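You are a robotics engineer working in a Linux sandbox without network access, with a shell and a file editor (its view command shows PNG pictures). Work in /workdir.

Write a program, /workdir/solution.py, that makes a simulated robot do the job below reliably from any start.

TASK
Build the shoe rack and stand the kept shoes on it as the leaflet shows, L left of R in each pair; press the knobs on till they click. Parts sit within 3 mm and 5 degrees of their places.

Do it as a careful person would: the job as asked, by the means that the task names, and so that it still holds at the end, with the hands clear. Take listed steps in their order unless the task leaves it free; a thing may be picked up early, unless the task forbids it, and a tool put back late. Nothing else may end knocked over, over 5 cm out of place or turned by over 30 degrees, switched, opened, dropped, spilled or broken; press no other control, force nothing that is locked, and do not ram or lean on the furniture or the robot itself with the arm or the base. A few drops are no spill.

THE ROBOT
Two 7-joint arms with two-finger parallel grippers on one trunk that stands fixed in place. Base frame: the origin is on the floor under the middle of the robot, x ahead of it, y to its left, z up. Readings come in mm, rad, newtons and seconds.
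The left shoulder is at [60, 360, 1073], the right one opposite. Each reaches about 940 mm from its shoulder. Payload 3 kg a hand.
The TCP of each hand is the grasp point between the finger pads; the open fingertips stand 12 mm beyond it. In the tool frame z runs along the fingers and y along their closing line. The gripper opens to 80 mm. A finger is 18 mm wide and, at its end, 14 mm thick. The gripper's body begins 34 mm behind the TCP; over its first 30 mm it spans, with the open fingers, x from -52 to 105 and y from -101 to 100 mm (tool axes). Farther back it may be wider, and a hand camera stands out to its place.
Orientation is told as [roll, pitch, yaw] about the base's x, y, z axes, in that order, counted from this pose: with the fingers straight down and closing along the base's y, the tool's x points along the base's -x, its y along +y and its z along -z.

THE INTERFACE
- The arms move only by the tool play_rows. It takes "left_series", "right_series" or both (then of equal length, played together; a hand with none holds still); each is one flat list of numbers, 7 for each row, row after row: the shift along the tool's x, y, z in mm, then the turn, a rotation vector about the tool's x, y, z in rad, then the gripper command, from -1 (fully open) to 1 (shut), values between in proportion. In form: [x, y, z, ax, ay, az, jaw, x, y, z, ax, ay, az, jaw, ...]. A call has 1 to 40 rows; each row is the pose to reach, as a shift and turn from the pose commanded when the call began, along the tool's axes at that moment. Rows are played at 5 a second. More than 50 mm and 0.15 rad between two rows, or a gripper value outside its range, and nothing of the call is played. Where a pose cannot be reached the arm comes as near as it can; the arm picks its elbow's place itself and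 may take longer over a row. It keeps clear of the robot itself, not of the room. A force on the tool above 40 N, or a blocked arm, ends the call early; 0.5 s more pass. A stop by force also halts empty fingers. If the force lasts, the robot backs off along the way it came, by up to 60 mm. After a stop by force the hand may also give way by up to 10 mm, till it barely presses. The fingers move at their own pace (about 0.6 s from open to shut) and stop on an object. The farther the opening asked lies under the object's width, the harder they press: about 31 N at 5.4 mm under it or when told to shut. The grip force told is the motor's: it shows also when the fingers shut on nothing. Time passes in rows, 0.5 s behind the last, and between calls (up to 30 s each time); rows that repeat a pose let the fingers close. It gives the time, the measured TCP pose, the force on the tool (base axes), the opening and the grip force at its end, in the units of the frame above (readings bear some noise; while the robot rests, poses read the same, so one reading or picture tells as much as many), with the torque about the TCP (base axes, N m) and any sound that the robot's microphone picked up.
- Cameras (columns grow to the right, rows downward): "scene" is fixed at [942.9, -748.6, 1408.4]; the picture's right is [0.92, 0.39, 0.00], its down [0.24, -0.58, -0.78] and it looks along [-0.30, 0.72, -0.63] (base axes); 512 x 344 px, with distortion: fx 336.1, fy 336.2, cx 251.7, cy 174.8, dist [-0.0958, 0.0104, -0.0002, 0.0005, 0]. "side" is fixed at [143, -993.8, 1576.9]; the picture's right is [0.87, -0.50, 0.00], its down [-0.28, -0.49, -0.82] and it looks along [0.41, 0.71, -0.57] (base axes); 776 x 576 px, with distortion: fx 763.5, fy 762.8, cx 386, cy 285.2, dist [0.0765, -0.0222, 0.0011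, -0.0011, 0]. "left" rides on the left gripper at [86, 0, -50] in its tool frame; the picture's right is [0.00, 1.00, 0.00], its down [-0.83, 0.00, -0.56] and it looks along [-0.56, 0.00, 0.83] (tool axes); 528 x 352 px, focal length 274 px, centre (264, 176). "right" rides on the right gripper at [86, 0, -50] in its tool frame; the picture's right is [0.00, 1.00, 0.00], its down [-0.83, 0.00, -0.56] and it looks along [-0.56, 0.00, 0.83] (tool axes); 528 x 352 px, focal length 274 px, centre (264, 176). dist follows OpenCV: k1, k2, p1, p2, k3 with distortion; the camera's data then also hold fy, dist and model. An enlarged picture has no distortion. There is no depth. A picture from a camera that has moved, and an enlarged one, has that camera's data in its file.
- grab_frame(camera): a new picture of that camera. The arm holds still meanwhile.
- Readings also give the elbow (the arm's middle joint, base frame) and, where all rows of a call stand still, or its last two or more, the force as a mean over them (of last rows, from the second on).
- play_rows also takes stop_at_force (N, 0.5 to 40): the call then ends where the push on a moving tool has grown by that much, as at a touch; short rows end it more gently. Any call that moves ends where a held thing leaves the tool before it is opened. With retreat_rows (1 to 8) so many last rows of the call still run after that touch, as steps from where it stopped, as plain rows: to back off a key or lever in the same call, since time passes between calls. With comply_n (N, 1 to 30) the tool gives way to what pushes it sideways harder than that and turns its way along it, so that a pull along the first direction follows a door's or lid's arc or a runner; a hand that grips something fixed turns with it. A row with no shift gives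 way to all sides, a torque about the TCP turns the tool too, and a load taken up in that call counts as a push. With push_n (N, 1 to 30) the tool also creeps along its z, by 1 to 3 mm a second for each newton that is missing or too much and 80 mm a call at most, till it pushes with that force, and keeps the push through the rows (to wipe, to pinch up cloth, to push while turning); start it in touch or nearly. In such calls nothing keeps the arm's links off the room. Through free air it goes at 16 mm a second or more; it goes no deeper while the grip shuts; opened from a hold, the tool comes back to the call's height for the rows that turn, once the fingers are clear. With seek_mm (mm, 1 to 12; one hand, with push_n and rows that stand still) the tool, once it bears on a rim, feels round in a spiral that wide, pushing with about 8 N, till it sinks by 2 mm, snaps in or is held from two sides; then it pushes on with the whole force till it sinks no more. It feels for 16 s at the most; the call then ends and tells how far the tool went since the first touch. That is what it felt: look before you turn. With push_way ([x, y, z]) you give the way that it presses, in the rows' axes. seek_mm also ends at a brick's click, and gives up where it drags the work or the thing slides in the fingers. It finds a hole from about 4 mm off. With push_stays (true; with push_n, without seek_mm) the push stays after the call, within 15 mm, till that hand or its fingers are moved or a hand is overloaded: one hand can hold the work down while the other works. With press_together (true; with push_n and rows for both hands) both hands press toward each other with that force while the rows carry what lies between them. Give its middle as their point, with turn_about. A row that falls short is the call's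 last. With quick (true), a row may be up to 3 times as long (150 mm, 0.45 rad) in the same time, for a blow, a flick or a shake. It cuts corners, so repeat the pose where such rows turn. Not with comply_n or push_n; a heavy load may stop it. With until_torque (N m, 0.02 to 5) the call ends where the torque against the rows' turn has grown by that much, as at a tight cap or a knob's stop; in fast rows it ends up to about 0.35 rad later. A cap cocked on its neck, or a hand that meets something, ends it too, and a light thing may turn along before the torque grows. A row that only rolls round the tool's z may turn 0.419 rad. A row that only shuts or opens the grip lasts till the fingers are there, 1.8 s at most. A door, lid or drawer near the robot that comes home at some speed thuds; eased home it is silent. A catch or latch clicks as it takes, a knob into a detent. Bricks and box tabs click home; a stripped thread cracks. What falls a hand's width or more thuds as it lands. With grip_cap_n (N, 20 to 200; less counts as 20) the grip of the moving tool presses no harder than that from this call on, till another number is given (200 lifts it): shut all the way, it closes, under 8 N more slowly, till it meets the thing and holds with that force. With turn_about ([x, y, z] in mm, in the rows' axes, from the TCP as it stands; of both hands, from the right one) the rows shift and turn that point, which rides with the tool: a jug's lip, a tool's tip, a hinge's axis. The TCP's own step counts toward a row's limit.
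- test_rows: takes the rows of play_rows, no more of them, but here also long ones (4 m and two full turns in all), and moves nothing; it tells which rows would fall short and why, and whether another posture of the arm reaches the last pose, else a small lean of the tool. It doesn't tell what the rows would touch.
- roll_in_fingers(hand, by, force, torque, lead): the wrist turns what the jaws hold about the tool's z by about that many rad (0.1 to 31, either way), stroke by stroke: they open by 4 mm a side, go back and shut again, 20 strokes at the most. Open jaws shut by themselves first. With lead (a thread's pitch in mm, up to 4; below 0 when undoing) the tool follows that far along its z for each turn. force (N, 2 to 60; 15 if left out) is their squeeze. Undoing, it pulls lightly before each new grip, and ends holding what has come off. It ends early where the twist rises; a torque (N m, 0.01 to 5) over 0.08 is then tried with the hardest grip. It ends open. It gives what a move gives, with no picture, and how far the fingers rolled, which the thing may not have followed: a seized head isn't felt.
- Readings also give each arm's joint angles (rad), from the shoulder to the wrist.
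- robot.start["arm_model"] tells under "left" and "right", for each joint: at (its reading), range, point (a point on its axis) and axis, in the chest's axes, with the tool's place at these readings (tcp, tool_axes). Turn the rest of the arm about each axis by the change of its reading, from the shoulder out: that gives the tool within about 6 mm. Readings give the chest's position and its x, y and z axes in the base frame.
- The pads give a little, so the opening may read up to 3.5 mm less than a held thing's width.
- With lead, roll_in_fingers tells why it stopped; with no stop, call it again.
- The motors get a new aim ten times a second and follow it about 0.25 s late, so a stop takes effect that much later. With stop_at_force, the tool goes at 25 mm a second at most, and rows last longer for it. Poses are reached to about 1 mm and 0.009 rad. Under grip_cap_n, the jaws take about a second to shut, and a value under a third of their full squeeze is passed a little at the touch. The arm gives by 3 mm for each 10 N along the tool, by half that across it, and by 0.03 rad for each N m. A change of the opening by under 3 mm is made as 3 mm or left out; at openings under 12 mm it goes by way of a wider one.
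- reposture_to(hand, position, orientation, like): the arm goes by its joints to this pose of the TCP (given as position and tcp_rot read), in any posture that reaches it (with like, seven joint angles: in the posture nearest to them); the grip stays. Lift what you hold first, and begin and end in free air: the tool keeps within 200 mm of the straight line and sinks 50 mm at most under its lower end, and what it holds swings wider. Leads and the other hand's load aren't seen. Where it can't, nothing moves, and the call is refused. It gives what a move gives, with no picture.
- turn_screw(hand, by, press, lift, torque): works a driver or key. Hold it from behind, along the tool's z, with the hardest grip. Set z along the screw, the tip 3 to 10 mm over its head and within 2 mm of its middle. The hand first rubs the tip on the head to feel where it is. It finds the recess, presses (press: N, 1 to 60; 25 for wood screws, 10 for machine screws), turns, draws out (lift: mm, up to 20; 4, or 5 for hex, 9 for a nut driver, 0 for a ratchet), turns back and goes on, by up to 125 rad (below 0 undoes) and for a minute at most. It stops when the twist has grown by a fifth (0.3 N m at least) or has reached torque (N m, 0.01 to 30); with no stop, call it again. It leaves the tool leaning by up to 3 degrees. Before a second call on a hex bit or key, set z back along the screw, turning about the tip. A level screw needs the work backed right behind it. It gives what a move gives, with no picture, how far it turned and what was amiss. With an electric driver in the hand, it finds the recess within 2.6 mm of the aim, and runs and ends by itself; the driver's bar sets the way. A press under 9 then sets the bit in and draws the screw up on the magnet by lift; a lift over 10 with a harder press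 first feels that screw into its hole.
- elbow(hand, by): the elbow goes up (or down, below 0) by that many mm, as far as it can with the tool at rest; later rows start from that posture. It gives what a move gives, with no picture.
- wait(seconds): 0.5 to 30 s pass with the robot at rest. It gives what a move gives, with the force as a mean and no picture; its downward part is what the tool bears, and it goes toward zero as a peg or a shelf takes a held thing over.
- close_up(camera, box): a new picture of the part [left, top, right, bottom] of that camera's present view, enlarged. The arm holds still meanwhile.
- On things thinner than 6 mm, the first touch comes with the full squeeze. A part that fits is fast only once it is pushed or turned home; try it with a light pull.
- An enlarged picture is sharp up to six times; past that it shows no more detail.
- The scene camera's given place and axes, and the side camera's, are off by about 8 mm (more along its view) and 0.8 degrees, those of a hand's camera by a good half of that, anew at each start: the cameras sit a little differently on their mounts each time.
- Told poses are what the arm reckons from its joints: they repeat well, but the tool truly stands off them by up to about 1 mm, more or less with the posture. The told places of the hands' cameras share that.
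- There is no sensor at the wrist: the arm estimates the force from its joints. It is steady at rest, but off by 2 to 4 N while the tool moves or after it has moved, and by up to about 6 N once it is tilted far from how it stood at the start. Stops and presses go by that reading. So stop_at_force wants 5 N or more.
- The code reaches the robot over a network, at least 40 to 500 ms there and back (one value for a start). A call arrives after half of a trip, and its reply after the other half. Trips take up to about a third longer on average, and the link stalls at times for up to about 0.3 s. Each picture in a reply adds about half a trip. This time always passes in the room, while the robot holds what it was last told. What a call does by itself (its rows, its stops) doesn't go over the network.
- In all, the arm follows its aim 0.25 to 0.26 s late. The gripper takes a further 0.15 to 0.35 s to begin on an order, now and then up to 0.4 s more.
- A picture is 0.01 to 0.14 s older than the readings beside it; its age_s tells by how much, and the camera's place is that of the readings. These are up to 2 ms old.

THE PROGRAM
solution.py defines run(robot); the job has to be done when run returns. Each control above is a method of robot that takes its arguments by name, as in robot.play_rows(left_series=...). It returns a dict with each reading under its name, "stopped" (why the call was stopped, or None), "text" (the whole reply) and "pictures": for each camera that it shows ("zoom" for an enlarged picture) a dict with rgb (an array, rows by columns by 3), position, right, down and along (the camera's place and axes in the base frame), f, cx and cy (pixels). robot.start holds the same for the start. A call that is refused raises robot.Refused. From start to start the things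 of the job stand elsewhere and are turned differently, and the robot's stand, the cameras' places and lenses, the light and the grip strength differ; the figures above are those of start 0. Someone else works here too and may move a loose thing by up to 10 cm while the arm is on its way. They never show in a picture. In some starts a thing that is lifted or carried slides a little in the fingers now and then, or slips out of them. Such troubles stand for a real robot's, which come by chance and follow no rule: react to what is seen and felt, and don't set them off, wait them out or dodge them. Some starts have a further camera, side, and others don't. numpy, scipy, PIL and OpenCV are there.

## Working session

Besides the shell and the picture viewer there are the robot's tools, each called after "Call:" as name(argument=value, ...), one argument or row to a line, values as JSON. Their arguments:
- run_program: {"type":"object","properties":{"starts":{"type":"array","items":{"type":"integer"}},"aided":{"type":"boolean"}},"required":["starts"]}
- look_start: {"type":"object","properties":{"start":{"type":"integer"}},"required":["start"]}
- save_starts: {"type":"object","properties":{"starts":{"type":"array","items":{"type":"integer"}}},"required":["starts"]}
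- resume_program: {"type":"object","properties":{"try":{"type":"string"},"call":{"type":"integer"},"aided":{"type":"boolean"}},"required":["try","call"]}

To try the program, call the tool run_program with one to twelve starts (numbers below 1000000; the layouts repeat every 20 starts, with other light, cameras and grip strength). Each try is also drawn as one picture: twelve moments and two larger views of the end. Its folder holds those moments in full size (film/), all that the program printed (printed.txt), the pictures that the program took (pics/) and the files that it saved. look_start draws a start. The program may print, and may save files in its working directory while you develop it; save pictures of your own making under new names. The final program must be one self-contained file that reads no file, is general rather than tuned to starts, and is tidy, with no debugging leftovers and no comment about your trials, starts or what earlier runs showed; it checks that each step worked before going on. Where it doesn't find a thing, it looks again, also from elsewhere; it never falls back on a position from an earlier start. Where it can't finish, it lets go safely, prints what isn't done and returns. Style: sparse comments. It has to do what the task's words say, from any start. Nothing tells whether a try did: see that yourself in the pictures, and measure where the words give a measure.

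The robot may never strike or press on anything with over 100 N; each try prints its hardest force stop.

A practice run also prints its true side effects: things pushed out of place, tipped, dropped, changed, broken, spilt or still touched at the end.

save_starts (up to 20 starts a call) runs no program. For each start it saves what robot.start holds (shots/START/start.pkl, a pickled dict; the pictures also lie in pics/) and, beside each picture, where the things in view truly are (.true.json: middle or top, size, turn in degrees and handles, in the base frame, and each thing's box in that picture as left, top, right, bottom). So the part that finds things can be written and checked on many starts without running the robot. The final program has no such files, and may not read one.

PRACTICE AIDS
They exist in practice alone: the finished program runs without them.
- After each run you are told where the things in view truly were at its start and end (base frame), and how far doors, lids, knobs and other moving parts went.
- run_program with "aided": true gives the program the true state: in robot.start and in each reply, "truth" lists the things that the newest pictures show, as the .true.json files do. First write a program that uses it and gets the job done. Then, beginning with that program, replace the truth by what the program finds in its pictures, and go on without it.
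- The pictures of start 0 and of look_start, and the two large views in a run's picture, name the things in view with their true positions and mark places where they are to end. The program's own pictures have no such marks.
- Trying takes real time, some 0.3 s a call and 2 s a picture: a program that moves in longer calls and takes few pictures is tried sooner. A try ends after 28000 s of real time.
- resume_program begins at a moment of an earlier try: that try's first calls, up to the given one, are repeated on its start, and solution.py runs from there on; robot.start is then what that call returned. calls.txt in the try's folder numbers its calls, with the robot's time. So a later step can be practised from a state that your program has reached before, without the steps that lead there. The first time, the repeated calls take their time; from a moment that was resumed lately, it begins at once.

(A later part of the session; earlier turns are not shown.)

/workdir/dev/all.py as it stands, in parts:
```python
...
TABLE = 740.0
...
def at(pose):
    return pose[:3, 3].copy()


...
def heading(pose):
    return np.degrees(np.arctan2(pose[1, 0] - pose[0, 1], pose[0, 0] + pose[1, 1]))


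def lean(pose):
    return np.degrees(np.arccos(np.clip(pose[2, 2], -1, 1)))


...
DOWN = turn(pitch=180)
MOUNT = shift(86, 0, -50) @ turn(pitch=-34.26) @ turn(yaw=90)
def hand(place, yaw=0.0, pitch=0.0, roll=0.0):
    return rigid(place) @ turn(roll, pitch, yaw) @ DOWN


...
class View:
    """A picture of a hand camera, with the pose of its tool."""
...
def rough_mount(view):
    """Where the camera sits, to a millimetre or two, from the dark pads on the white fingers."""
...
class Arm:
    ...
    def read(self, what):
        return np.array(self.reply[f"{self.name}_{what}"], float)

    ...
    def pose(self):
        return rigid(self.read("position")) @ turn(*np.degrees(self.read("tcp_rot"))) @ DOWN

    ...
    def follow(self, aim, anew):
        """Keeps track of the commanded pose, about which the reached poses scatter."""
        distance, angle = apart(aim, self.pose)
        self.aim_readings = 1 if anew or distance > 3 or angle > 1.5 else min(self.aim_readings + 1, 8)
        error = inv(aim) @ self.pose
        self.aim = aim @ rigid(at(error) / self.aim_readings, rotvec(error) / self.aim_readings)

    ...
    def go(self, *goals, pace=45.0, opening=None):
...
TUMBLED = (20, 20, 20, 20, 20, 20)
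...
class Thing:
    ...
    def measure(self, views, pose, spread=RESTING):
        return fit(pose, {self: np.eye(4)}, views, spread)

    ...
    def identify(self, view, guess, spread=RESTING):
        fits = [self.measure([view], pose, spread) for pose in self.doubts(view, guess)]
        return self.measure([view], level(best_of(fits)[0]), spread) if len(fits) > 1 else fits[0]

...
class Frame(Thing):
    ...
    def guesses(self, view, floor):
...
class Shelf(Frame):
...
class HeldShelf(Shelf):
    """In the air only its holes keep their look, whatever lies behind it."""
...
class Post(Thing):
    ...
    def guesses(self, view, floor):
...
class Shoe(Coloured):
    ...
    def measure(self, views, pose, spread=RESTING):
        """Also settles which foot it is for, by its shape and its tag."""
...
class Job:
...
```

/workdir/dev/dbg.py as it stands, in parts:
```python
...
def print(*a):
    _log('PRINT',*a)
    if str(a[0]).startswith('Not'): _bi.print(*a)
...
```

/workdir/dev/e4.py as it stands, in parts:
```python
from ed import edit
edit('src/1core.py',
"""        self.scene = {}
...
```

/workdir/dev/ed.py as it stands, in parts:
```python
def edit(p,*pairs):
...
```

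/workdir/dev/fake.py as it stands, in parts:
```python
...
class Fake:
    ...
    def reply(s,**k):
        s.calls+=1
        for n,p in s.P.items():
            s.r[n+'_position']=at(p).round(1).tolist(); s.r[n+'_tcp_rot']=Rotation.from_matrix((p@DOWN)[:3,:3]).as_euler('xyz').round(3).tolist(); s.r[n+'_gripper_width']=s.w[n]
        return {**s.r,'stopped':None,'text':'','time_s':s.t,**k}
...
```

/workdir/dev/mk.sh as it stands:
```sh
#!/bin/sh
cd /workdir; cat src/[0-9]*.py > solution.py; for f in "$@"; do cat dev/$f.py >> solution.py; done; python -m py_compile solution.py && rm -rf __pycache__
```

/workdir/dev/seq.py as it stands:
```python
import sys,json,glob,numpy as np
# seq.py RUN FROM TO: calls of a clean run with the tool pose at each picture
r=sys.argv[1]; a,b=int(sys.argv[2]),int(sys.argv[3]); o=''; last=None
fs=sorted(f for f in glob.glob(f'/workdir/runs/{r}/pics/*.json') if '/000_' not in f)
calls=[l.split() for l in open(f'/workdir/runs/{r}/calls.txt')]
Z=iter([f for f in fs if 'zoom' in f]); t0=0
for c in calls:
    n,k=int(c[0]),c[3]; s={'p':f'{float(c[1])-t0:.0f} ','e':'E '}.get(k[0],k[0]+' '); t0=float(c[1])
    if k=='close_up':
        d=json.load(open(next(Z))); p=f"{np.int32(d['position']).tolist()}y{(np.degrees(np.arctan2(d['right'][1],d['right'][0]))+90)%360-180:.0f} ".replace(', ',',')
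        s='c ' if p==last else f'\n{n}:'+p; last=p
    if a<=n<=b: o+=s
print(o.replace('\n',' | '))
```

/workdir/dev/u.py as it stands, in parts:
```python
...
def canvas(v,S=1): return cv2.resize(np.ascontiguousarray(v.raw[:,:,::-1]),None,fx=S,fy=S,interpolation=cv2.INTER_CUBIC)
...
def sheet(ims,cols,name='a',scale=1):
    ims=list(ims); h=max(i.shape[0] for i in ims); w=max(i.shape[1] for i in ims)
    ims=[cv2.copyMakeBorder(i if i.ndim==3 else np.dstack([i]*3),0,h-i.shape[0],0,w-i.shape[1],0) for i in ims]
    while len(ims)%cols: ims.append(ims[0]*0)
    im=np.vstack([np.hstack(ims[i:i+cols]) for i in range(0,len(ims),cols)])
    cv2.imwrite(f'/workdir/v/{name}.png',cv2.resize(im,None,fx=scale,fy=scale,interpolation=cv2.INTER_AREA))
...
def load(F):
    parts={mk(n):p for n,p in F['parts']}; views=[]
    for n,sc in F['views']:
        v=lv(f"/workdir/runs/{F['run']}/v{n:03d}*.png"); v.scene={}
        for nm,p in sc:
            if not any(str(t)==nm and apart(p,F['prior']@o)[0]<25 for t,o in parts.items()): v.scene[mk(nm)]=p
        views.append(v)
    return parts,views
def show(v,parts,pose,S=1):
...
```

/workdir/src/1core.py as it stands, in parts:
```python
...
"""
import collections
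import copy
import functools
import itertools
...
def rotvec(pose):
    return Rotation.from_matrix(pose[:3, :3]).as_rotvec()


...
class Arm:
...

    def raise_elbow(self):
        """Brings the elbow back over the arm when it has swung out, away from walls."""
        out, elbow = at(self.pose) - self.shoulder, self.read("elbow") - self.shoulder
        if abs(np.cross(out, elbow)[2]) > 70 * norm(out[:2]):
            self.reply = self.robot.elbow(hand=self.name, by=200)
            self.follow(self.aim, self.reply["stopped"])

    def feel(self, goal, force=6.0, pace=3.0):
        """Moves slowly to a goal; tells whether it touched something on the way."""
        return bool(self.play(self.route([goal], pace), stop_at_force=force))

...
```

```bash
cd /workdir && cat > solution.py <<'E'
import numpy as np
def run(robot):
    r=robot.start
    print(r['stopped'],*[np.round(r['left_'+k]) for k in('position','elbow')],np.degrees(r['left_tcp_rot']).round(),np.degrees(r['left_joint angles']).round(),r['left_wrist_force'])
    raise SystemExit
E
python dev/seq.py 029_start108 0 430 | cut -c900-
```

```text
,482,1047]y-90 3  | 125:[680,413,978]y-89 2 2 3 2 2 7  | 132:[650,35,984]y-84 c 3 2 2 2 6  | 139:[594,90,1053]y6 4 3  | 142:[744,483,1049]y-86 3  | 144:[755,413,978]y-89 2 2 3 2 2 5  | 151:[617,328,985]y-84 c 3 2 2 2 6  | 158:[595,90,1053]y6 4 3 g  | 162:[494,472,1164]y0 E 5 g  | 166:[741,-175,1147]y96 c c 5  | 170:[546,404,910]y15 3  | 172:[614,422,840]y15 3 1 2 1 1 2 2 7 4  | 182:[741,-175,1146]y96 c c 2 c c c 4 2 c c c 3 2 2 5 6  | 199:[614,94,1129]y6 3 g 4 2 6  | 205:[443,-163,895]y62 4  | 207:[475,-100,825]y62 2 2 2 2 2 6  | 214:[718,-92,983]y36 2 2 3 1 2 2 1 4  | 223:[592,75,1130]y6 5 E 5  | 227:[397,229,918]y-33 4  | 229:[455,192,848]y-33 2 1 2 2 2 6  | 236:[712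,326,1006]y-54 2 2 2 3 1 3 2 1 5  | 246:[615,93,1130]y6 7  | 248:[522,192,933]y-90 2  | 250:[523,124,938]y-90 2 2 2 2 2 5  | 257:[650,35,1007]y-83 2 2 3 1 2 2 1 6  | 266:[616,92,1129]y6 6  | 268:[450,227,918]y-61 2  | 270:[492,167,938]y-61 2 2 2 E 3  | 276:[399,171,918]y-31 4  | 278:[459,135,848]y-31 2 2 2 2 2 5  | 285:[577,311,1003]y-54 2 2 3 1 2 2 1 5  | 294:[615,93,1129]y6 6  | 296:[396,-229,939]y3 3  | 298:[466,-225,869]y3 2 2 2 2 2 8 3 2 2 4  | 309:[615,92,1130]y6 c 3 3 E 5  | 315:[592,75,1130]y6 7  | 317:[676,-298,926]y88 3  | 319:[676,-226,856]y87 3 1 2 2 2 6 3 2 2 6  | 330:[592,77,1129]y6 c 5 E 4  | 335:[615,93,1130]y6 3  | 337:[532,111,1080]y10 4  | 339:[602,122,1010]y10 2 1 2 2 2 3 3 2 2 2  | 350:[614,91,1129]y6 c 4 3 5  | 355:[593,75,1131]y6 6  | 357:[396,-283,949]y-5 3  | 359:[466,-293,878]y-4 2 1 2 2 2 8 3 2 2 2  | 370:[592,76,1129]y6 c 5 4  | 374:[614,93,1130]y6 2  | 376:[537,66,1090]y1 3  | 378:[607,65,1020]y3 2 2 2 2 2 2 3 2 2 2  | 389:[615,92,1129]y6 c 3 3 5  | 394:[590,76,1131]y7 5  | 396:[556,-227,949]y2 3  | 398:[626,-224,880]y2 2 1 2 2 2 6 3 2 2 3  | 409:[591,76,1129]y6 c 3  | 412:[544,-12,1089]y5 3  | 414:[614,-7,1021]y7 2 2 2 2 2 1 3 2 2 3  | 425:[591,76,1129]y6 c 5 
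```

Call:
resume_program(
  try="029_start111",
  call=248,
)

```text
start 111: the program ran to its end; ended at 543 s after 0 calls; force stops 0; side effects: none; picture: runs/031_start111/film.png
truly, at the start (base frame, mm): shoe rack base middle [623.0, -57.0, 757.0], turned -96.0 degrees; slatted rack shelf middle [578.0, 340.0, 751.0], turned 98.0 degrees; rack post middle [438.0, 183.0, 823.0], turned -88.0 degrees; rack post middle [513.0, 186.0, 823.0], turned -88.0 degrees; rack post middle [588.0, 189.0, 823.0], turned -88.0 degrees; rack post middle [663.0, 193.0, 823.0], turned -88.0 degrees; toddler boot middle [626.0, -457.0, 784.0], turned -86.0 degrees; toddler boot middle [465.0, -289.0, 784.0], turned -93.0 degrees; toddler strap shoe middle [465.0, -373.0, 767.0], turned -87.0 degrees; toddler strap shoe middle [627.0, -290.0, 767.0], turned -92.0 degrees; toddler trainer middle [464.0, -456.0, 774.0], turned -94.0 degrees; toddler trainer middle [627.0, -373.0, 774.0], turned -88.0 degrees; rack knob middle [434.0, 15.0, 756.0], turned 88.0 degrees; rack knob middle [432.0, -39.0, 756.0], turned 88.0 degrees; rack knob middle [431.0, -93.0, 756.0], turned 88.0 degrees; rack knob middle [429.0, -147.0, 756.0], turned 88.0 degrees
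truly, at the end (base frame, mm): shoe rack base middle [623.0, -57.0, 757.0], turned -96.0 degrees; slatted rack shelf middle [623.0, -57.0, 890.0], turned -5.0 degrees; rack post middle [676.0, -210.0, 835.0], turned -95.0 degrees; rack post middle [705.0, 83.0, 835.0], turned -95.0 degrees; rack post middle [541.0, -197.0, 835.0], turned -96.0 degrees; rack post middle [570.0, 96.0, 835.0], turned -95.0 degrees; toddler boot middle [626.0, -26.0, 801.0], turned -94.0 degrees; toddler boot middle [620.0, -89.0, 801.0], turned -95.0 degrees; toddler strap shoe middle [465.0, -373.0, 767.0], turned -87.0 degrees; toddler strap shoe middle [627.0, -290.0, 767.0], turned -92.0 degrees; toddler trainer middle [464.0, -456.0, 774.0], turned -94.0 degrees; toddler trainer middle [627.0, -373.0, 774.0], turned -88.0 degrees; rack knob middle [705.0, 83.0, 914.0], turned 116.0 degrees; rack knob middle [432.0, -39.0, 756.0], turned 88.0 degrees; rack knob middle [430.0, -93.0, 756.0], turned 88.0 degrees; rack knob middle [676.0, -210.0, 914.0], turned 109.0 degrees
stopped in row 8 (left hand): the arm was blocked (forearm on something outside); the commanded pose is now the measured one [ 467.  346. 1089.] [  18.  505. 1363.] [-0. -0. -1.] [ 52. -36. -44. 141. -26.  69.  23.] [0.9, 0.0, 0.5]
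```

```bash
cd /workdir && cat > dev/el.py <<'E'
import sys,glob,re,numpy as np
rows=[]
for r in sorted(sum([glob.glob(f'/workdir/runs/{n}_start*') for n in sys.argv[2:]],[])):
    prev=None
    for l in open(r+'/joints.txt'):
        if ' left [' not in l: continue
        v=[np.array(x.split(),int) for x in re.findall(r'\[([-\d ]+)\]',l)[:4]]
        cur=(l.split()[0],l.split()[1][0],*v)
        if prev and (abs(prev[4]-v[2]).max()>10): rows.append((v[2][1],r[-12:],prev,cur))
        prev=cur
rows.sort(key=lambda r:-r[0])
print(len(rows),np.percentile([r[0] for r in rows],[50,90,99]))
f=lambda c:f"{c[0]}{c[1]} {c[2].tolist()} y{c[3][2]} el{c[4].tolist()} q{c[5][:3].tolist()}".replace(', ',',')
for y,r,a,b in rows[:int(sys.argv[1])]: print(r,f(a),'->',f(b))
E
python dev/el.py 22 024 028 030; grep -h -o "stopped.*\(outside\|wall\).*" runs/0*/joints.txt | cut -c1-100 | sort | uniq -c; grep -h "outside" runs/0*/joints.txt | cut -c1-110
```

```text
2227 [301.   378.   448.96]
/028_start94 197p [403,40,1039] y0 el[121,363,1394] q[89,-10,-47] -> 199p [433,225,1090] y0 el[71,514,1360] q[71,-36,-45]
/028_start94 169p [474,442,781] y-86 el[211,480,1336] q[127,-23,-147] -> 170p [473,441,761] y-86 el[218,509,1317] q[124,-28,-145]
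/024_start85 303p [562,247,1089] y0 el[113,384,1394] q[60,-9,-46] -> 304p [460,428,1089] y0 el[-8,503,1358] q[42,-37,-45]
/028_start91 269p [529,175,1091] y-2 el[108,379,1396] q[61,-10,-38] -> 270p [459,368,1091] y0 el[4,503,1361] q[47,-37,-42]
/028_start94 154p [462,379,1099] y0 el[28,427,1391] q[30,-23,-29] -> 163p [468,511,861] y-86 el[122,497,1362] q[83,-19,-108]
/028_start94 173p [473,441,762] y-86 el[216,509,1316] q[124,-28,-145] -> 174p [473,441,791] y-86 el[193,497,1337] q[117,-23,-137]
/028_start91 225p [442,183,1090] y0 el[58,427,1393] q[54,-22,-27] -> 226p [460,370,1090] y0 el[1,481,1370] q[41,-34,-38]
/028_start94 200e [432,225,1089] y0 el[35,450,1385] q[50,-28,-28] -> 201p [458,389,1089] y0 el[-5,478,1369] q[39,-34,-38]
/028_start94 165e [468,511,861] y-86 el[149,434,1378] q[107,-8,-129] -> 166p [473,442,791] y-86 el[203,476,1343] q[125,-21,-145]
/028_start94 174p [473,441,791] y-86 el[193,497,1337] q[117,-23,-137] -> 175e [473,441,791] y-86 el[202,475,1344] q[125,-21,-145]
/024_start83 193p [456,186,1090] y0 el[61,413,1395] q[50,-20,-25] -> 194p [460,370,1090] y0 el[-1,472,1373] q[39,-33,-36]
030_start103 211p [456,186,1089] y0 el[60,409,1395] q[48,-19,-23] -> 212p [459,369,1090] y0 el[-4,466,1375] q[36,-32,-34]
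/024_start83 237p [540,181,1089] y-1 el[108,360,1395] q[47,-7,-25] -> 238p [459,370,1088] y0 el[-3,465,1376] q[36,-32,-34]
030_start103 255p [544,180,1091] y0 el[112,357,1394] q[47,-6,-26] -> 256p [460,369,1090] y0 el[-1,464,1376] q[37,-32,-34]
/024_start72 194p [463,136,1039] y0 el[105,362,1397] q[55,-8,-27] -> 196p [461,322,1090] y0 el[27,463,1380] q[45,-29,-36]
/024_start80 303p [588,223,1090] y0 el[133,345,1390] q[45,-1,-30] -> 304p [460,387,1090] y0 el[-5,461,1376] q[34,-32,-34]
/024_start86 278p [495,254,1100] y0 el[67,403,1397] q[42,-17,-27] -> 279p [459,479,1090] y0 el[-12,458,1376] q[27,-31,-39]
/028_start97 153p [468,193,1099] y1 el[61,395,1398] q[43,-17,-19] -> 154p [417,367,1099] y0 el[-14,454,1376] q[32,-33,-28]
/028_start86 207p [497,296,1099] y0 el[60,411,1396] q[39,-18,-28] -> 208p [447,470,1098] y0 el[9,451,1381] q[30,-27,-39]
/024_start89 204p [480,273,1089] y0 el[49,410,1396] q[37,-20,-24] -> 205p [460,436,1089] y0 el[-11,450,1379] q[27,-31,-34]
/028_start90 224p [479,263,1091] y0 el[51,410,1396] q[38,-20,-24] -> 225p [458,426,1090] y0 el[-12,450,1378] q[28,-31,-33]
/028_start94 199p [433,225,1090] y0 el[71,514,1360] q[71,-36,-45] -> 200e [432,225,1089] y0 el[35,450,1385] q[50,-28,-28]
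```

```bash
cd /workdir && cat > dev/el2.py <<'E'
import sys,glob,re,numpy as np
prev=None
for l in open(f'/workdir/runs/{sys.argv[1]}/joints.txt'):
    if f' {sys.argv[2]} [' not in l: continue
    v=[np.array(x.split(),int) for x in re.findall(r'\[([-\d ]+)\]',l)[:4]]
    if prev is None or abs(v[3][2]-prev)>=int(sys.argv[3]) or l.split()[1][0]=='e':
        print(f"{l.split()[0]}{l.split()[1][0]} {v[0].tolist()} {v[1].tolist()} el{v[2].tolist()} q{v[3].tolist()}".replace(', ',',')); prev=v[3][2]
E
python dev/el2.py 028_start91 left 7; echo; python dev/el2.py 028_start94 left 12 | head -24; grep -l reposture dev/*.py
```

```text
1p [520,230,1099] [0,9,0] el[99,346,1397] q[9,-7,5,121,3,76,13]
19p [511,52,1080] [0,4,29] el[133,313,1388] q[16,0,16,115,4,65,60]
21p [624,1,1079] [0,0,-94] el[240,285,1335] q[12,22,24,88,-10,70,-56]
24p [606,-46,1019] [0,0,28] el[237,242,1320] q[31,26,6,90,-3,63,67]
47p [624,-18,1019] [0,0,-95] el[251,265,1319] q[19,26,17,90,-8,64,-56]
49p [605,-67,1020] [0,0,28] el[235,224,1313] q[37,28,0,86,0,65,67]
55p [460,370,1089] [0,0,0] el[-9,395,1390] q[12,-27,-13,142,-6,64,4]
140p [591,-54,1003] [0,0,-5] el[198,196,1319] q[59,27,-25,93,12,61,24]
152p [539,-196,937] [0,0,-95] el[220,140,1254] q[57,41,-11,77,8,61,-50]
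159p [590,-53,1003] [0,0,-5] el[194,190,1318] q[62,28,-29,93,14,62,23]
171p [568,95,935] [0,0,-95] el[186,262,1357] q[48,15,-21,121,7,45,-73]
180p [532,140,1099] [0,5,-2] el[125,342,1392] q[58,-3,-33,116,0,71,22]
181p [481,313,1099] [0,9,0] el[63,446,1388] q[52,-22,-41,130,-12,77,18]
190e [481,312,1099] [0,9,0] el[58,425,1392] q[43,-20,-33,130,-9,76,15]
191p [517,252,859] [0,0,7] el[182,300,1368] q[41,10,-26,143,10,27,13]
196p [587,261,780] [0,0,7] el[268,260,1304] q[32,30,-19,127,24,24,1]
203p [546,-42,969] [0,0,-95] el[192,226,1340] q[50,20,-12,106,5,53,-59]
221p [612,-55,1080] [0,0,-5] el[211,205,1318] q[53,27,-21,81,9,73,26]
226p [460,370,1090] [0,0,0] el[1,481,1370] q[41,-34,-38,141,-22,68,17]
248e [460,370,1090] [0,0,0] el[-4,431,1385] q[26,-29,-25,142,-13,65,9]
249p [436,85,869] [0,0,-92] el[151,275,1374] q[53,8,-17,144,4,28,-59]
255p [434,15,763] [0,0,-92] el[201,184,1309] q[54,29,-9,132,14,18,-60]
258p [703,82,957] [0,0,-65] el[264,221,1286] q[42,35,-23,87,15,59,-50]
267p [613,-57,1079] [0,0,-4] el[204,192,1313] q[60,29,-31,80,15,74,23]
269p [529,175,1091] [0,0,-2] el[108,379,1396] q[61,-10,-38,124,-7,63,24]

1p [520,230,1100] [0,9,0] el[98,346,1397] q[8,-7,5,121,3,75,13]
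20p [604,48,1020] [0,0,-92] el[216,297,1351] q[12,17,19,104,-6,59,-58]
22p [588,0,1020] [0,0,32] el[212,267,1346] q[28,18,6,101,-2,60,68]
28p [459,390,1089] [0,0,0] el[-10,377,1391] q[4,-26,-8,143,-3,63,-1]
135p [686,297,999] [0,0,-89] el[231,314,1346] q[24,19,-20,105,7,57,-89]
163p [468,511,861] [0,0,-86] el[122,497,1362] q[83,-19,-108,147,-37,30,-80]
165e [468,511,861] [0,0,-86] el[149,434,1378] q[107,-8,-129,149,-14,25,-96]
166p [473,442,791] [0,0,-86] el[203,476,1343] q[125,-21,-145,148,-40,18,-68]
175e [473,441,791] [0,0,-86] el[202,475,1344] q[125,-21,-145,148,-40,18,-68]
176p [539,321,970] [0,0,-92] el[121,304,1388] q[112,9,-108,138,13,46,-97]
177p [527,18,969] [0,0,-92] el[120,190,1344] q[93,24,-61,117,26,54,-74]
194e [525,13,956] [1,0,-92] el[149,227,1357] q[75,16,-39,119,13,47,-64]
200e [432,225,1089] [0,4,0] el[35,450,1385] q[50,-28,-28,139,-11,70,29]
224e [459,389,1090] [0,0,0] el[-10,425,1385] q[22,-29,-24,142,-12,65,6]
225p [383,98,869] [0,0,-32] el[127,303,1387] q[42,0,-3,153,0,25,6]
245p [519,220,1089] [0,0,-1] el[77,379,1399] q[36,-13,-18,130,-4,62,19]
```

```bash
cd /workdir && cat > dev/x22.py <<'E'


def run(robot):
    J=Job(robot); a=J.left
    def say(t): print(t,round(a.reply['time_s']),at(a.pose).round(1),np.degrees(a.read('tcp_rot')).round(1),a.read('elbow').round(),np.degrees(a.read('joint angles')).round(),a.reply['stopped'])
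    def rep(pose,like):
        a.reply=robot.reposture_to(hand='left',position=at(pose).tolist(),orientation=Rotation.from_matrix((pose@DOWN)[:3,:3]).as_euler('xyz').tolist(),like=list(like)); a.follow(pose,True)
    def twist():
        for _ in range(2): a.go(hand((590,-50,1040)),hand((540,-196,1000),-95),hand((436,85,1000),-92),hand((613,-57,1080),-4))
        say('tw')
    twist(); q=a.read('joint angles'); rep(a.aim,[q[0]+q[2],q[1],0,q[3],0,q[5],q[6]]); say('rep'); print(a.reply['text'][:100],'...',a.reply['text'][-300:])
    a.go(hand((530,170,1090))); say('half'); a.go(hand((460,370,1090))); say('park')
    twist(); rep(hand((460,370,1090)),[0,-.45,0,2.45,0,1.1,0]); say('rep park')
    rep(hand((460,370,1090)),[0,-.45,0,2.45,0,1.1,0]); say('again')
    a.go(hand((468,440,1090),-86)); say('yaw'); q=a.read('joint angles'); rep(a.aim,[q[0]+q[2],q[1],0,q[3],0,q[5],q[6]]); say('rep')
    a.go(hand((468,440,900),-86)); say('down')
E
dev/mk.sh x22
```

```text
(no output)
```

Call:
run_program(
  starts=[94],
  aided=true,
)

```text
start 94: the program crashed; ended at 4 s after 1 calls; force stops 1, the hardest at 40 N; side effects: none; picture: runs/032_start94/film.png
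truly, at the start (base frame, mm): shoe rack base middle [604.0, 9.0, 757.0], turned -92.0 degrees; slatted rack shelf middle [554.0, 446.0, 751.0], turned 3.0 degrees; rack post middle [465.0, 237.0, 823.0], turned -93.0 degrees; rack post middle [539.0, 233.0, 823.0], turned -93.0 degrees; rack post middle [614.0, 230.0, 823.0], turned -93.0 degrees; rack post middle [689.0, 226.0, 823.0], turned -93.0 degrees; toddler boot middle [636.0, -401.0, 784.0], turned -84.0 degrees; toddler boot middle [468.0, -240.0, 784.0], turned -91.0 degrees; toddler strap shoe middle [471.0, -324.0, 767.0], turned -85.0 degrees; toddler strap shoe middle [630.0, -234.0, 767.0], turned -90.0 degrees; toddler trainer middle [474.0, -407.0, 774.0], turned -92.0 degrees; toddler trainer middle [633.0, -317.0, 774.0], turned -86.0 degrees; rack knob middle [444.0, 60.0, 756.0], turned 82.0 degrees; rack knob middle [436.0, 7.0, 756.0], turned 82.0 degrees; rack knob middle [429.0, -47.0, 756.0], turned 82.0 degrees; rack knob middle [421.0, -100.0, 756.0], turned 82.0 degrees
truly, at the end (base frame, mm): shoe rack base middle [604.0, 9.0, 757.0], turned -92.0 degrees; slatted rack shelf middle [554.0, 446.0, 751.0], turned 3.0 degrees; rack post middle [465.0, 237.0, 823.0], turned -93.0 degrees; rack post middle [539.0, 233.0, 823.0], turned -93.0 degrees; rack post middle [614.0, 230.0, 823.0], turned -93.0 degrees; rack post middle [689.0, 226.0, 823.0], turned -93.0 degrees; toddler boot middle [636.0, -401.0, 784.0], turned -84.0 degrees; toddler boot middle [468.0, -240.0, 784.0], turned -91.0 degrees; toddler strap shoe middle [471.0, -324.0, 767.0], turned -85.0 degrees; toddler strap shoe middle [630.0, -234.0, 767.0], turned -90.0 degrees; toddler trainer middle [474.0, -407.0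, 774.0], turned -92.0 degrees; toddler trainer middle [633.0, -317.0, 774.0], turned -86.0 degrees; rack knob middle [444.0, 60.0, 756.0], turned 82.0 degrees; rack knob middle [436.0, 7.0, 756.0], turned 82.0 degrees; rack knob middle [429.0, -47.0, 756.0], turned 82.0 degrees; rack knob middle [421.0, -100.0, 756.0], turned 82.0 degrees
Traceback (most recent call last):
  File "solution.py", line 1588, in run
    twist(); q=a.read('joint angles'); rep(a.aim,[q[0]+q[2],q[1],0,q[3],0,q[5],q[6]]); say('rep'); print(a.reply['text'][:100],'...',a.reply['text'][-300:])
    ~~~~~^^
  File "solution.py", line 1586, in twist
    for _ in range(2): a.go(hand((590,-50,1040)),hand((540,-196,1000),-95),hand((436,85,1000),-92),hand((613,-57,1080),-4))
                       ~~~~^^^^^^^^^^^^^^^^^^^^^^^^^^^^^^^^^^^^^^^^^^^^^^^^^^^^^^^^^^^^^^^^^^^^^^^^^^^^^^^^^^^^^^^^^^^^^^^^
  File "solution.py", line 428, in go
    raise Trouble(stopped)
<run_path>.Trouble: stopped in row 19 (right hand): the force on the tool passed its limit at 40 N (the readings are from after the stop); the commanded pose is now the measured one
```

```bash
cd /workdir && sed -i 's/J=Job(robot); a=J.left/J=Job(robot); a=J.left; J.park(J.right)/' dev/x22.py && dev/mk.sh x22
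```

```text
(no output)
```

Call:
run_program(
  starts=[94],
  aided=true,
)

```text
start 94: the program ran to its end; ended at 72 s after 17 calls; force stops 0; side effects: none; picture: runs/033_start94/film.png
truly, at the start (base frame, mm): shoe rack base middle [604.0, 9.0, 757.0], turned -92.0 degrees; slatted rack shelf middle [554.0, 446.0, 751.0], turned 3.0 degrees; rack post middle [465.0, 237.0, 823.0], turned -93.0 degrees; rack post middle [539.0, 233.0, 823.0], turned -93.0 degrees; rack post middle [614.0, 230.0, 823.0], turned -93.0 degrees; rack post middle [689.0, 226.0, 823.0], turned -93.0 degrees; toddler boot middle [636.0, -401.0, 784.0], turned -84.0 degrees; toddler boot middle [468.0, -240.0, 784.0], turned -91.0 degrees; toddler strap shoe middle [471.0, -324.0, 767.0], turned -85.0 degrees; toddler strap shoe middle [630.0, -234.0, 767.0], turned -90.0 degrees; toddler trainer middle [474.0, -407.0, 774.0], turned -92.0 degrees; toddler trainer middle [633.0, -317.0, 774.0], turned -86.0 degrees; rack knob middle [444.0, 60.0, 756.0], turned 82.0 degrees; rack knob middle [436.0, 7.0, 756.0], turned 82.0 degrees; rack knob middle [429.0, -47.0, 756.0], turned 82.0 degrees; rack knob middle [421.0, -100.0, 756.0], turned 82.0 degrees
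truly, at the end (base frame, mm): shoe rack base middle [604.0, 9.0, 757.0], turned -92.0 degrees; slatted rack shelf middle [554.0, 446.0, 751.0], turned 3.0 degrees; rack post middle [465.0, 237.0, 823.0], turned -93.0 degrees; rack post middle [539.0, 233.0, 823.0], turned -93.0 degrees; rack post middle [614.0, 230.0, 823.0], turned -93.0 degrees; rack post middle [689.0, 226.0, 823.0], turned -93.0 degrees; toddler boot middle [636.0, -401.0, 784.0], turned -84.0 degrees; toddler boot middle [468.0, -240.0, 784.0], turned -91.0 degrees; toddler strap shoe middle [471.0, -324.0, 767.0], turned -85.0 degrees; toddler strap shoe middle [630.0, -234.0, 767.0], turned -90.0 degrees; toddler trainer middle [474.0, -407.0, 774.0], turned -92.0 degrees; toddler trainer middle [633.0, -317.0, 774.0], turned -86.0 degrees; rack knob middle [444.0, 60.0, 756.0], turned 82.0 degrees; rack knob middle [436.0, 7.0, 756.0], turned 82.0 degrees; rack knob middle [429.0, -47.0, 756.0], turned 82.0 degrees; rack knob middle [421.0, -100.0, 756.0], turned 82.0 degrees
tw 27 [ 613.2  -56.6 1079.5] [-0.1  0.1 -4.2] [ 265.  273. 1312.] [ 11.  30.  35.  81. -17.  75.  42.] None
rep 29 [ 612.8  -56.8 1079.9] [ 0.1  0.2 -4.2] [ 230.  230. 1320.] [38. 26. -1. 81.  1. 73. 32.] None
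time_s: 29.3
left_position: [612.8, -56.8, 1079.9]
left_tcp_rot: [0.002, 0.004, -0.073]
left_wrist_f ... , 0.7]
right_torque: [0.23, -0.09, 0.1]
right_gripper_width: 80.0
right_finger_force: 0.1
right_joint angles: [-0.127, -0.52, -0.223, 2.55, -0.124, 1.103, -0.265]
right_elbow: [-28.9, -367.1, 1386.9]
chest position: [-0.0, -0.1, 1073.0]
chest axes: [[1.0, 0.0, 0.0], [0.0, 1.0, 0.0], [0.0, 0.0, 1.0]]
half 32 [ 529.8  169.9 1089.2] [-0.1 -0.3 -0.2] [  98.  350. 1397.] [ 29.  -8.  -7. 125.  -1.  63.  23.] None
park 35 [ 459.1  369.6 1089. ] [-0.1 -0.2  0.3] [  -9.  413. 1388.] [ 19. -29. -19. 143. -10.  64.   7.] None
tw 60 [ 613.3  -56.9 1079.8] [-0.3  0.1 -3.9] [ 249.  255. 1318.] [22. 27. 20. 81. -9. 73. 38.] None
rep park 62 [ 459.5  370.8 1089.4] [-0.1 -0.1 -0.1] [  -9.  359. 1392.] [ -1. -27.  -0. 143.  -0.  64.  -1.] None
again 63 [ 460.   370.4 1089.6] [ 0.  -0.1 -0.1] [  -9.  359. 1392.] [ -1. -27.  -0. 143.  -0.  64.  -1.] None
yaw 68 [ 467.9  439.7 1090.4] [  0.   -0.2 -85.9] [   0.  400. 1392.] [ 11. -25. -20. 140.  -9.  64. -89.] None
rep 69 [ 467.8  440.  1090. ] [  0.   -0.2 -85.9] [   6.  362. 1395.] [ -6. -24.  -5. 140.  -2.  63. -95.] None
down 72 [468.1 440.6 900.4] [  0.   -0.2 -85.9] [ 118.  375. 1394.] [ -4.  -4.  -7. 153.  -1.  31. -97.] None
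```

```bash
cd /workdir && dev/lg 028_start91 14 48 | grep -v post | cut -c1-150; python dev/seq.py 029_start103 195 240; cat runs/029_start103/pics/$(ls runs/029_start103/pics | grep zoom.json | tail -1); ls runs/029_start103/pics | grep png | tail -42 | tr '\n' ' '
```

```text
 16 fit0 spot_rack-identify base [10] s0.79 [-3.2 -0.1 -14.9] [-0.1 0. 0.2] err [-46.3 397.5] z -15.2 yaw -76.3 tilt 0.1/0
 16 fit1 spot_rack-identify base [10] s0.56 [-3.5 18.7 -15.9] [0. 0. 0.2] err [-23.8 371.5] z -16.1 yaw -76.3 tilt 0.0/0
 16 fit2 spot_rack-identify base [10] s0.54 [-3.2 -0.1 -15.] [-0. -0. 0.2] err [-50. 426.3] z -15.2 yaw -76.3 tilt 0.0/0
 16 fit3 spot_rack-identify base [10] s0.79 [-0. 0. -0.] [-0.1 0. -0.] err [-46.3 397.5] z -15.2 yaw -76.3 tilt 0.1/0
 17 fit4 spot_rack-identify base [11] s0.72 [2.4 3.6 0.2] [0.1 -0. -0.5] err [-1. 19.8] z -0.0 yaw 0.5 tilt 0.1/0
 17 fit5 spot_rack-identify base [11] s0.59 [3.7 -0.4 -2.6] [0. 0. -0.5] err [28.9 13.2] z -2.8 yaw 0.5 tilt 0.0/0
 17 fit6 spot_rack-identify base [11] s0.56 [6.8 1.3 -8.5] [0. -0. -0.5] err [-25.7 19.7] z -8.7 yaw 0.5 tilt 0.0/0
 17 fit7 spot_rack-identify base [11] s0.72 [0. 0. -0.] [0.1 -0. -0.] err [-1. 19.8] z -0.0 yaw 0.5 tilt 0.1/0
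 17 fit8 rack [11] s0.71 [-0.1 0. 0.3] [0.1 -0. 0.] err [-1. 19.9] z 0.1 yaw 0.5 tilt 0.1/0
 23 fit13 rack [13] s0.86 [2. -0.2 -0.3] [0.1 -0. -0.2] err [0.9 19.5] z -0.6 yaw 0.3 tilt 0.2/0
 23 fit14 prepare-align_camera base [13] s0.87 [-0.3 -0.4 2.3] [1. -0.1 0.1] err [0.6 19.2] z 1.7 yaw 0.4 tilt 1.2/0
 26 fit15 rack [14] s0.68 [-1.3 -0. 0.8] [-0.1 0. 0.1] err [-0.4 19.5] z 0.5 yaw 0.4 tilt 0.1/0
 27 fit16 spot_rack-identify base [15] s0.99 [1.1 -6.1 0.1] [-0.1 -0. -0.5] err [-2. 0.2] z -0.1 yaw 0.5 tilt 0.1/0
 27 fit17 spot_rack-identify base [15] s0.58 [1.4 -0.1 -1.1] [-0. 0. -0.5] err [27.7 3.6] z -1.3 yaw 0.5 tilt 0.0/0
 27 fit18 spot_rack-identify base [15] s0.62 [2.2 -0.1 -4.1] [-0. -0. -0.5] err [-29.3 8.6] z -4.3 yaw 0.5 tilt 0.0/0
 27 fit19 spot_rack-identify base [15] s0.99 [0. -0. -0.] [-0.1 -0. 0.] err [-2. 0.2] z -0.1 yaw 0.5 tilt 0.1/0
 27 fit20 rack [15] s0.99 [-0. 0.2 0.1] [-0.3 -0. -0.] err [-2. 0.3] z -0.1 yaw 0.4 tilt 0.3/0
 27 fit21 prepare-align_camera base [14] s0.98 [-0.1 0.6 0.2] [-0.3 -0.1 -0.1] err [-2.1 0.9] z 0.1 yaw 0.3 tilt 0.6/0
 29 fit22 rack [16] s0.96 [0.4 -0.2 0.1] [0. 0.2 0.1] err [-1.7 0.1] z -0.1 yaw 0.5 tilt 0.2/0
 29 fit23 prepare-align_camera base [16] s0.96 [0. 0. 0.] [0. 0. 0.] err [-1.7 0.1] z -0.1 yaw 0.5 tilt 0.2/0
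 29 PRINT Trouble: the base was not seen in one place from all sides
 45 fit24 rack [25] s1.00 [-0.4 -0.1 -0.5] [0.1 0.1 -0.] err [-2.1 0.1] z -0.7 yaw 0.5 tilt 0.2/0
 48 fit25 rack [26] s0.97 [1.1 0.7 -0.1] [0. 0.1 -0.1] err [-1. 0.6] z -0.4 yaw 0.3 tilt 0.1/0
 48 fit26 prepare-align_camera base [26] s0.98 [-0.1 -0. 0.9] [0.4 0.1 0.] err [-1.1 0.7] z 0.5 yaw 0.4 tilt 0.4/0
2 1 2 2 2 3 5 3 g  | 204:[569,365,1166]y-0 6 g  | 207:[642,-329,1146]y88 c c 5  | 211:[518,245,914]y-16 3 5 4 g  | 216:[566,276,1166]y0 6 g  | 219:[642,-330,1146]y88 c c 5  | 223:[517,246,912]y-16 3 5 4 g  | 228:[565,278,1166]y0 6 g  | 231:[643,-330,1147]y89 c c 5  | 235:[517,246,912]y-16 3 5 4 g  | 240:[567,277,1166]y-0 
{"position": [518.1, 246.8, 911.8], "right": [0.2819, 0.9595, 0.0007], "down": [0.7934, -0.2335, 0.5622], "along": [0.5395, -0.158, -0.827], "f": 274.5, "cx": 264.0, "cy": 176.0, "age_s": 0.039}255_left.png 256_zoom.png 259_right.png 260_zoom.png 261_zoom.png 262_zoom.png 264_zoom.png 268_left.png 269_zoom.png 272_right.png 273_zoom.png 274_zoom.png 275_zoom.png 277_zoom.png 281_left.png 282_zoom.png 284_right.png 285_zoom.png 286_zoom.png 288_zoom.png 290_zoom.png 294_left.png 295_zoom.png 297_right.png 298_zoom.png 299_zoom.png 300_zoom.png 303_zoom.png 307_left.png 308_zoom.png 310_right.png 311_zoom.png 312_zoom.png 313_zoom.png 315_zoom.png 320_left.png 321_zoom.png 323_right.png 324_zoom.png 325_zoom.png 326_zoom.png 328_zoom.png 
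```

```bash
cd /workdir && cat > dev/t29.py <<'E'
exec(open('/workdir/dev/u.py').read())
import time
def cv(run,n,mount=None):
    f=glob.glob(f'/workdir/runs/{run}/pics/{n:03d}_*.json')[0]; d=json.load(open(f)); d['rgb']=cv2.imread(f[:-4]+'png')[:,:,::-1]
    v=View(d,MOUNT,MOUNT if mount is None else mount,79.9); v.raw=d['rgb']; return v
R='029_start103'; m=rough_mount(cv(R,255)); ims=[]
for a,b,c in ((255,256,264),(268,269,277),(294,295,303)):
    v,w,s=cv(R,a,m),cv(R,b,m),cv(R,c,m); S=Shelf()
    g=next(S.guesses(v,TABLE)); t=time.time(); p,sh=S.identify(w,g); print('level',at(p),heading(p),sh,time.time()-t)
    for T in (S,HeldShelf()):
        q,sh=T.measure([w],p,TUMBLED); print(' free',at(q),f'{heading(q):.1f} lean {lean(q):.1f} {sh:.2f}')
        q,sh=T.measure([w],q,TUMBLED); print(' free',at(q),f'{heading(q):.1f} lean {lean(q):.1f} {sh:.2f}')
    if not ims: ims=[show(w,{S:np.eye(4)},p),show(w,{S:np.eye(4)},q),canvas(s)]
sheet(ims,3)
E
OMP_NUM_THREADS=1 python dev/t29.py
```

```text
level [689.88 278.41 762.67] 73.4286895658025 0.8731552208173741 0.2838723659515381
 free [688.95 278.38 759.86] 73.4 lean 2.3 0.87
 free [688.92 278.36 759.75] 73.4 lean 2.4 0.87
 free [689.45 278.57 761.18] 73.3 lean 2.9 0.76
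 free [689.45 278.57 761.18] 73.3 lean 2.9 0.76
level [689.99 278.24 762.66] 73.45719899496018 0.8701720588281077 0.30309510231018066
 free [688.99 278.14 759.99] 73.4 lean 2.5 0.88
 free [688.99 278.14 759.99] 73.4 lean 2.5 0.88
 free [689.61 278.37 761.7 ] 73.3 lean 2.9 0.77
 free [689.61 278.37 761.69] 73.3 lean 2.9 0.77
level [690.12 277.9  762.75] 73.44541764970587 0.8690561268605392 0.31137537956237793
 free [689.03 277.72 759.5 ] 73.4 lean 2.9 0.87
 free [689.03 277.72 759.49] 73.4 lean 2.9 0.87
 free [689.72 277.96 761.41] 73.3 lean 3.1 0.75
 free [689.72 277.96 761.41] 73.3 lean 3.1 0.75
```

View /workdir/v/a.png

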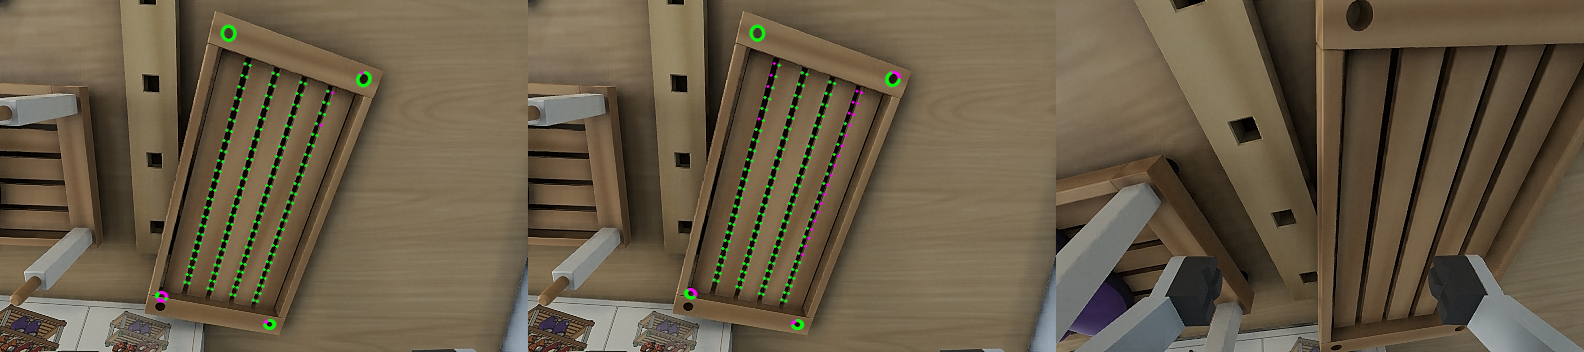

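```bash
cd /workdir && python - <<'E'
import sys; sys.path.insert(0,'dev')
from ed import edit
edit('src/1core.py',('    def raise_elbow(self):','    def feel('),'''    def untwist(self):
        """Takes the twist out of the upper arm, which would swing the elbow out toward a wall."""
        joints = self.read("joint angles")
        if abs(joints[2]) > 0.25:
            joints[[0, 2, 4]] = joints[0] + joints[2] * np.cos(joints[1]), 0, 0
            angles = Rotation.from_rotvec(rotvec(self.aim @ DOWN)).as_euler("xyz")
            with contextlib.suppress(self.robot.Refused):
                self.reply = self.robot.reposture_to(hand=self.name, position=at(self.aim).tolist(),
                                                     orientation=angles.tolist(), like=joints.tolist())
                self.follow(self.aim, self.reply["stopped"])

''','import collections\n','import collections\nimport contextlib\n')
E
cat dev/ed.py; grep -n -A14 "def untwist" src/1core.py; grep -n "elbow\|joint" dev/fake.py
```

```text
def edit(p,*pairs):
    p='/workdir/'+p; s=open(p).read()
    for a,b in zip(pairs[::2],pairs[1::2]):
        if isinstance(a,tuple):
            i=s.index(a[0]); j=s.index(a[1],i); s=s[:i]+b+s[j:]
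        else:
            assert s.count(a)==1,(s.count(a),a); s=s.replace(a,b)
    open(p,'w').write(s)
436:    def untwist(self):
437-        """Takes the twist out of the upper arm, which would swing the elbow out toward a wall."""
438-        joints = self.read("joint angles")
439-        if abs(joints[2]) > 0.25:
440-            joints[[0, 2, 4]] = joints[0] + joints[2] * np.cos(joints[1]), 0, 0
441-            angles = Rotation.from_rotvec(rotvec(self.aim @ DOWN)).as_euler("xyz")
442-            with contextlib.suppress(self.robot.Refused):
443-                self.reply = self.robot.reposture_to(hand=self.name, position=at(self.aim).tolist(),
444-                                                     orientation=angles.tolist(), like=joints.tolist())
445-                self.follow(self.aim, self.reply["stopped"])
446-
447-    def feel(self, goal, force=6.0, pace=3.0):
448-        """Moves slowly to a goal; tells whether it touched something on the way."""
449-        return bool(self.play(self.route([goal], pace), stop_at_force=force))
450-
36:    def elbow(s,**k): return s.reply()
```

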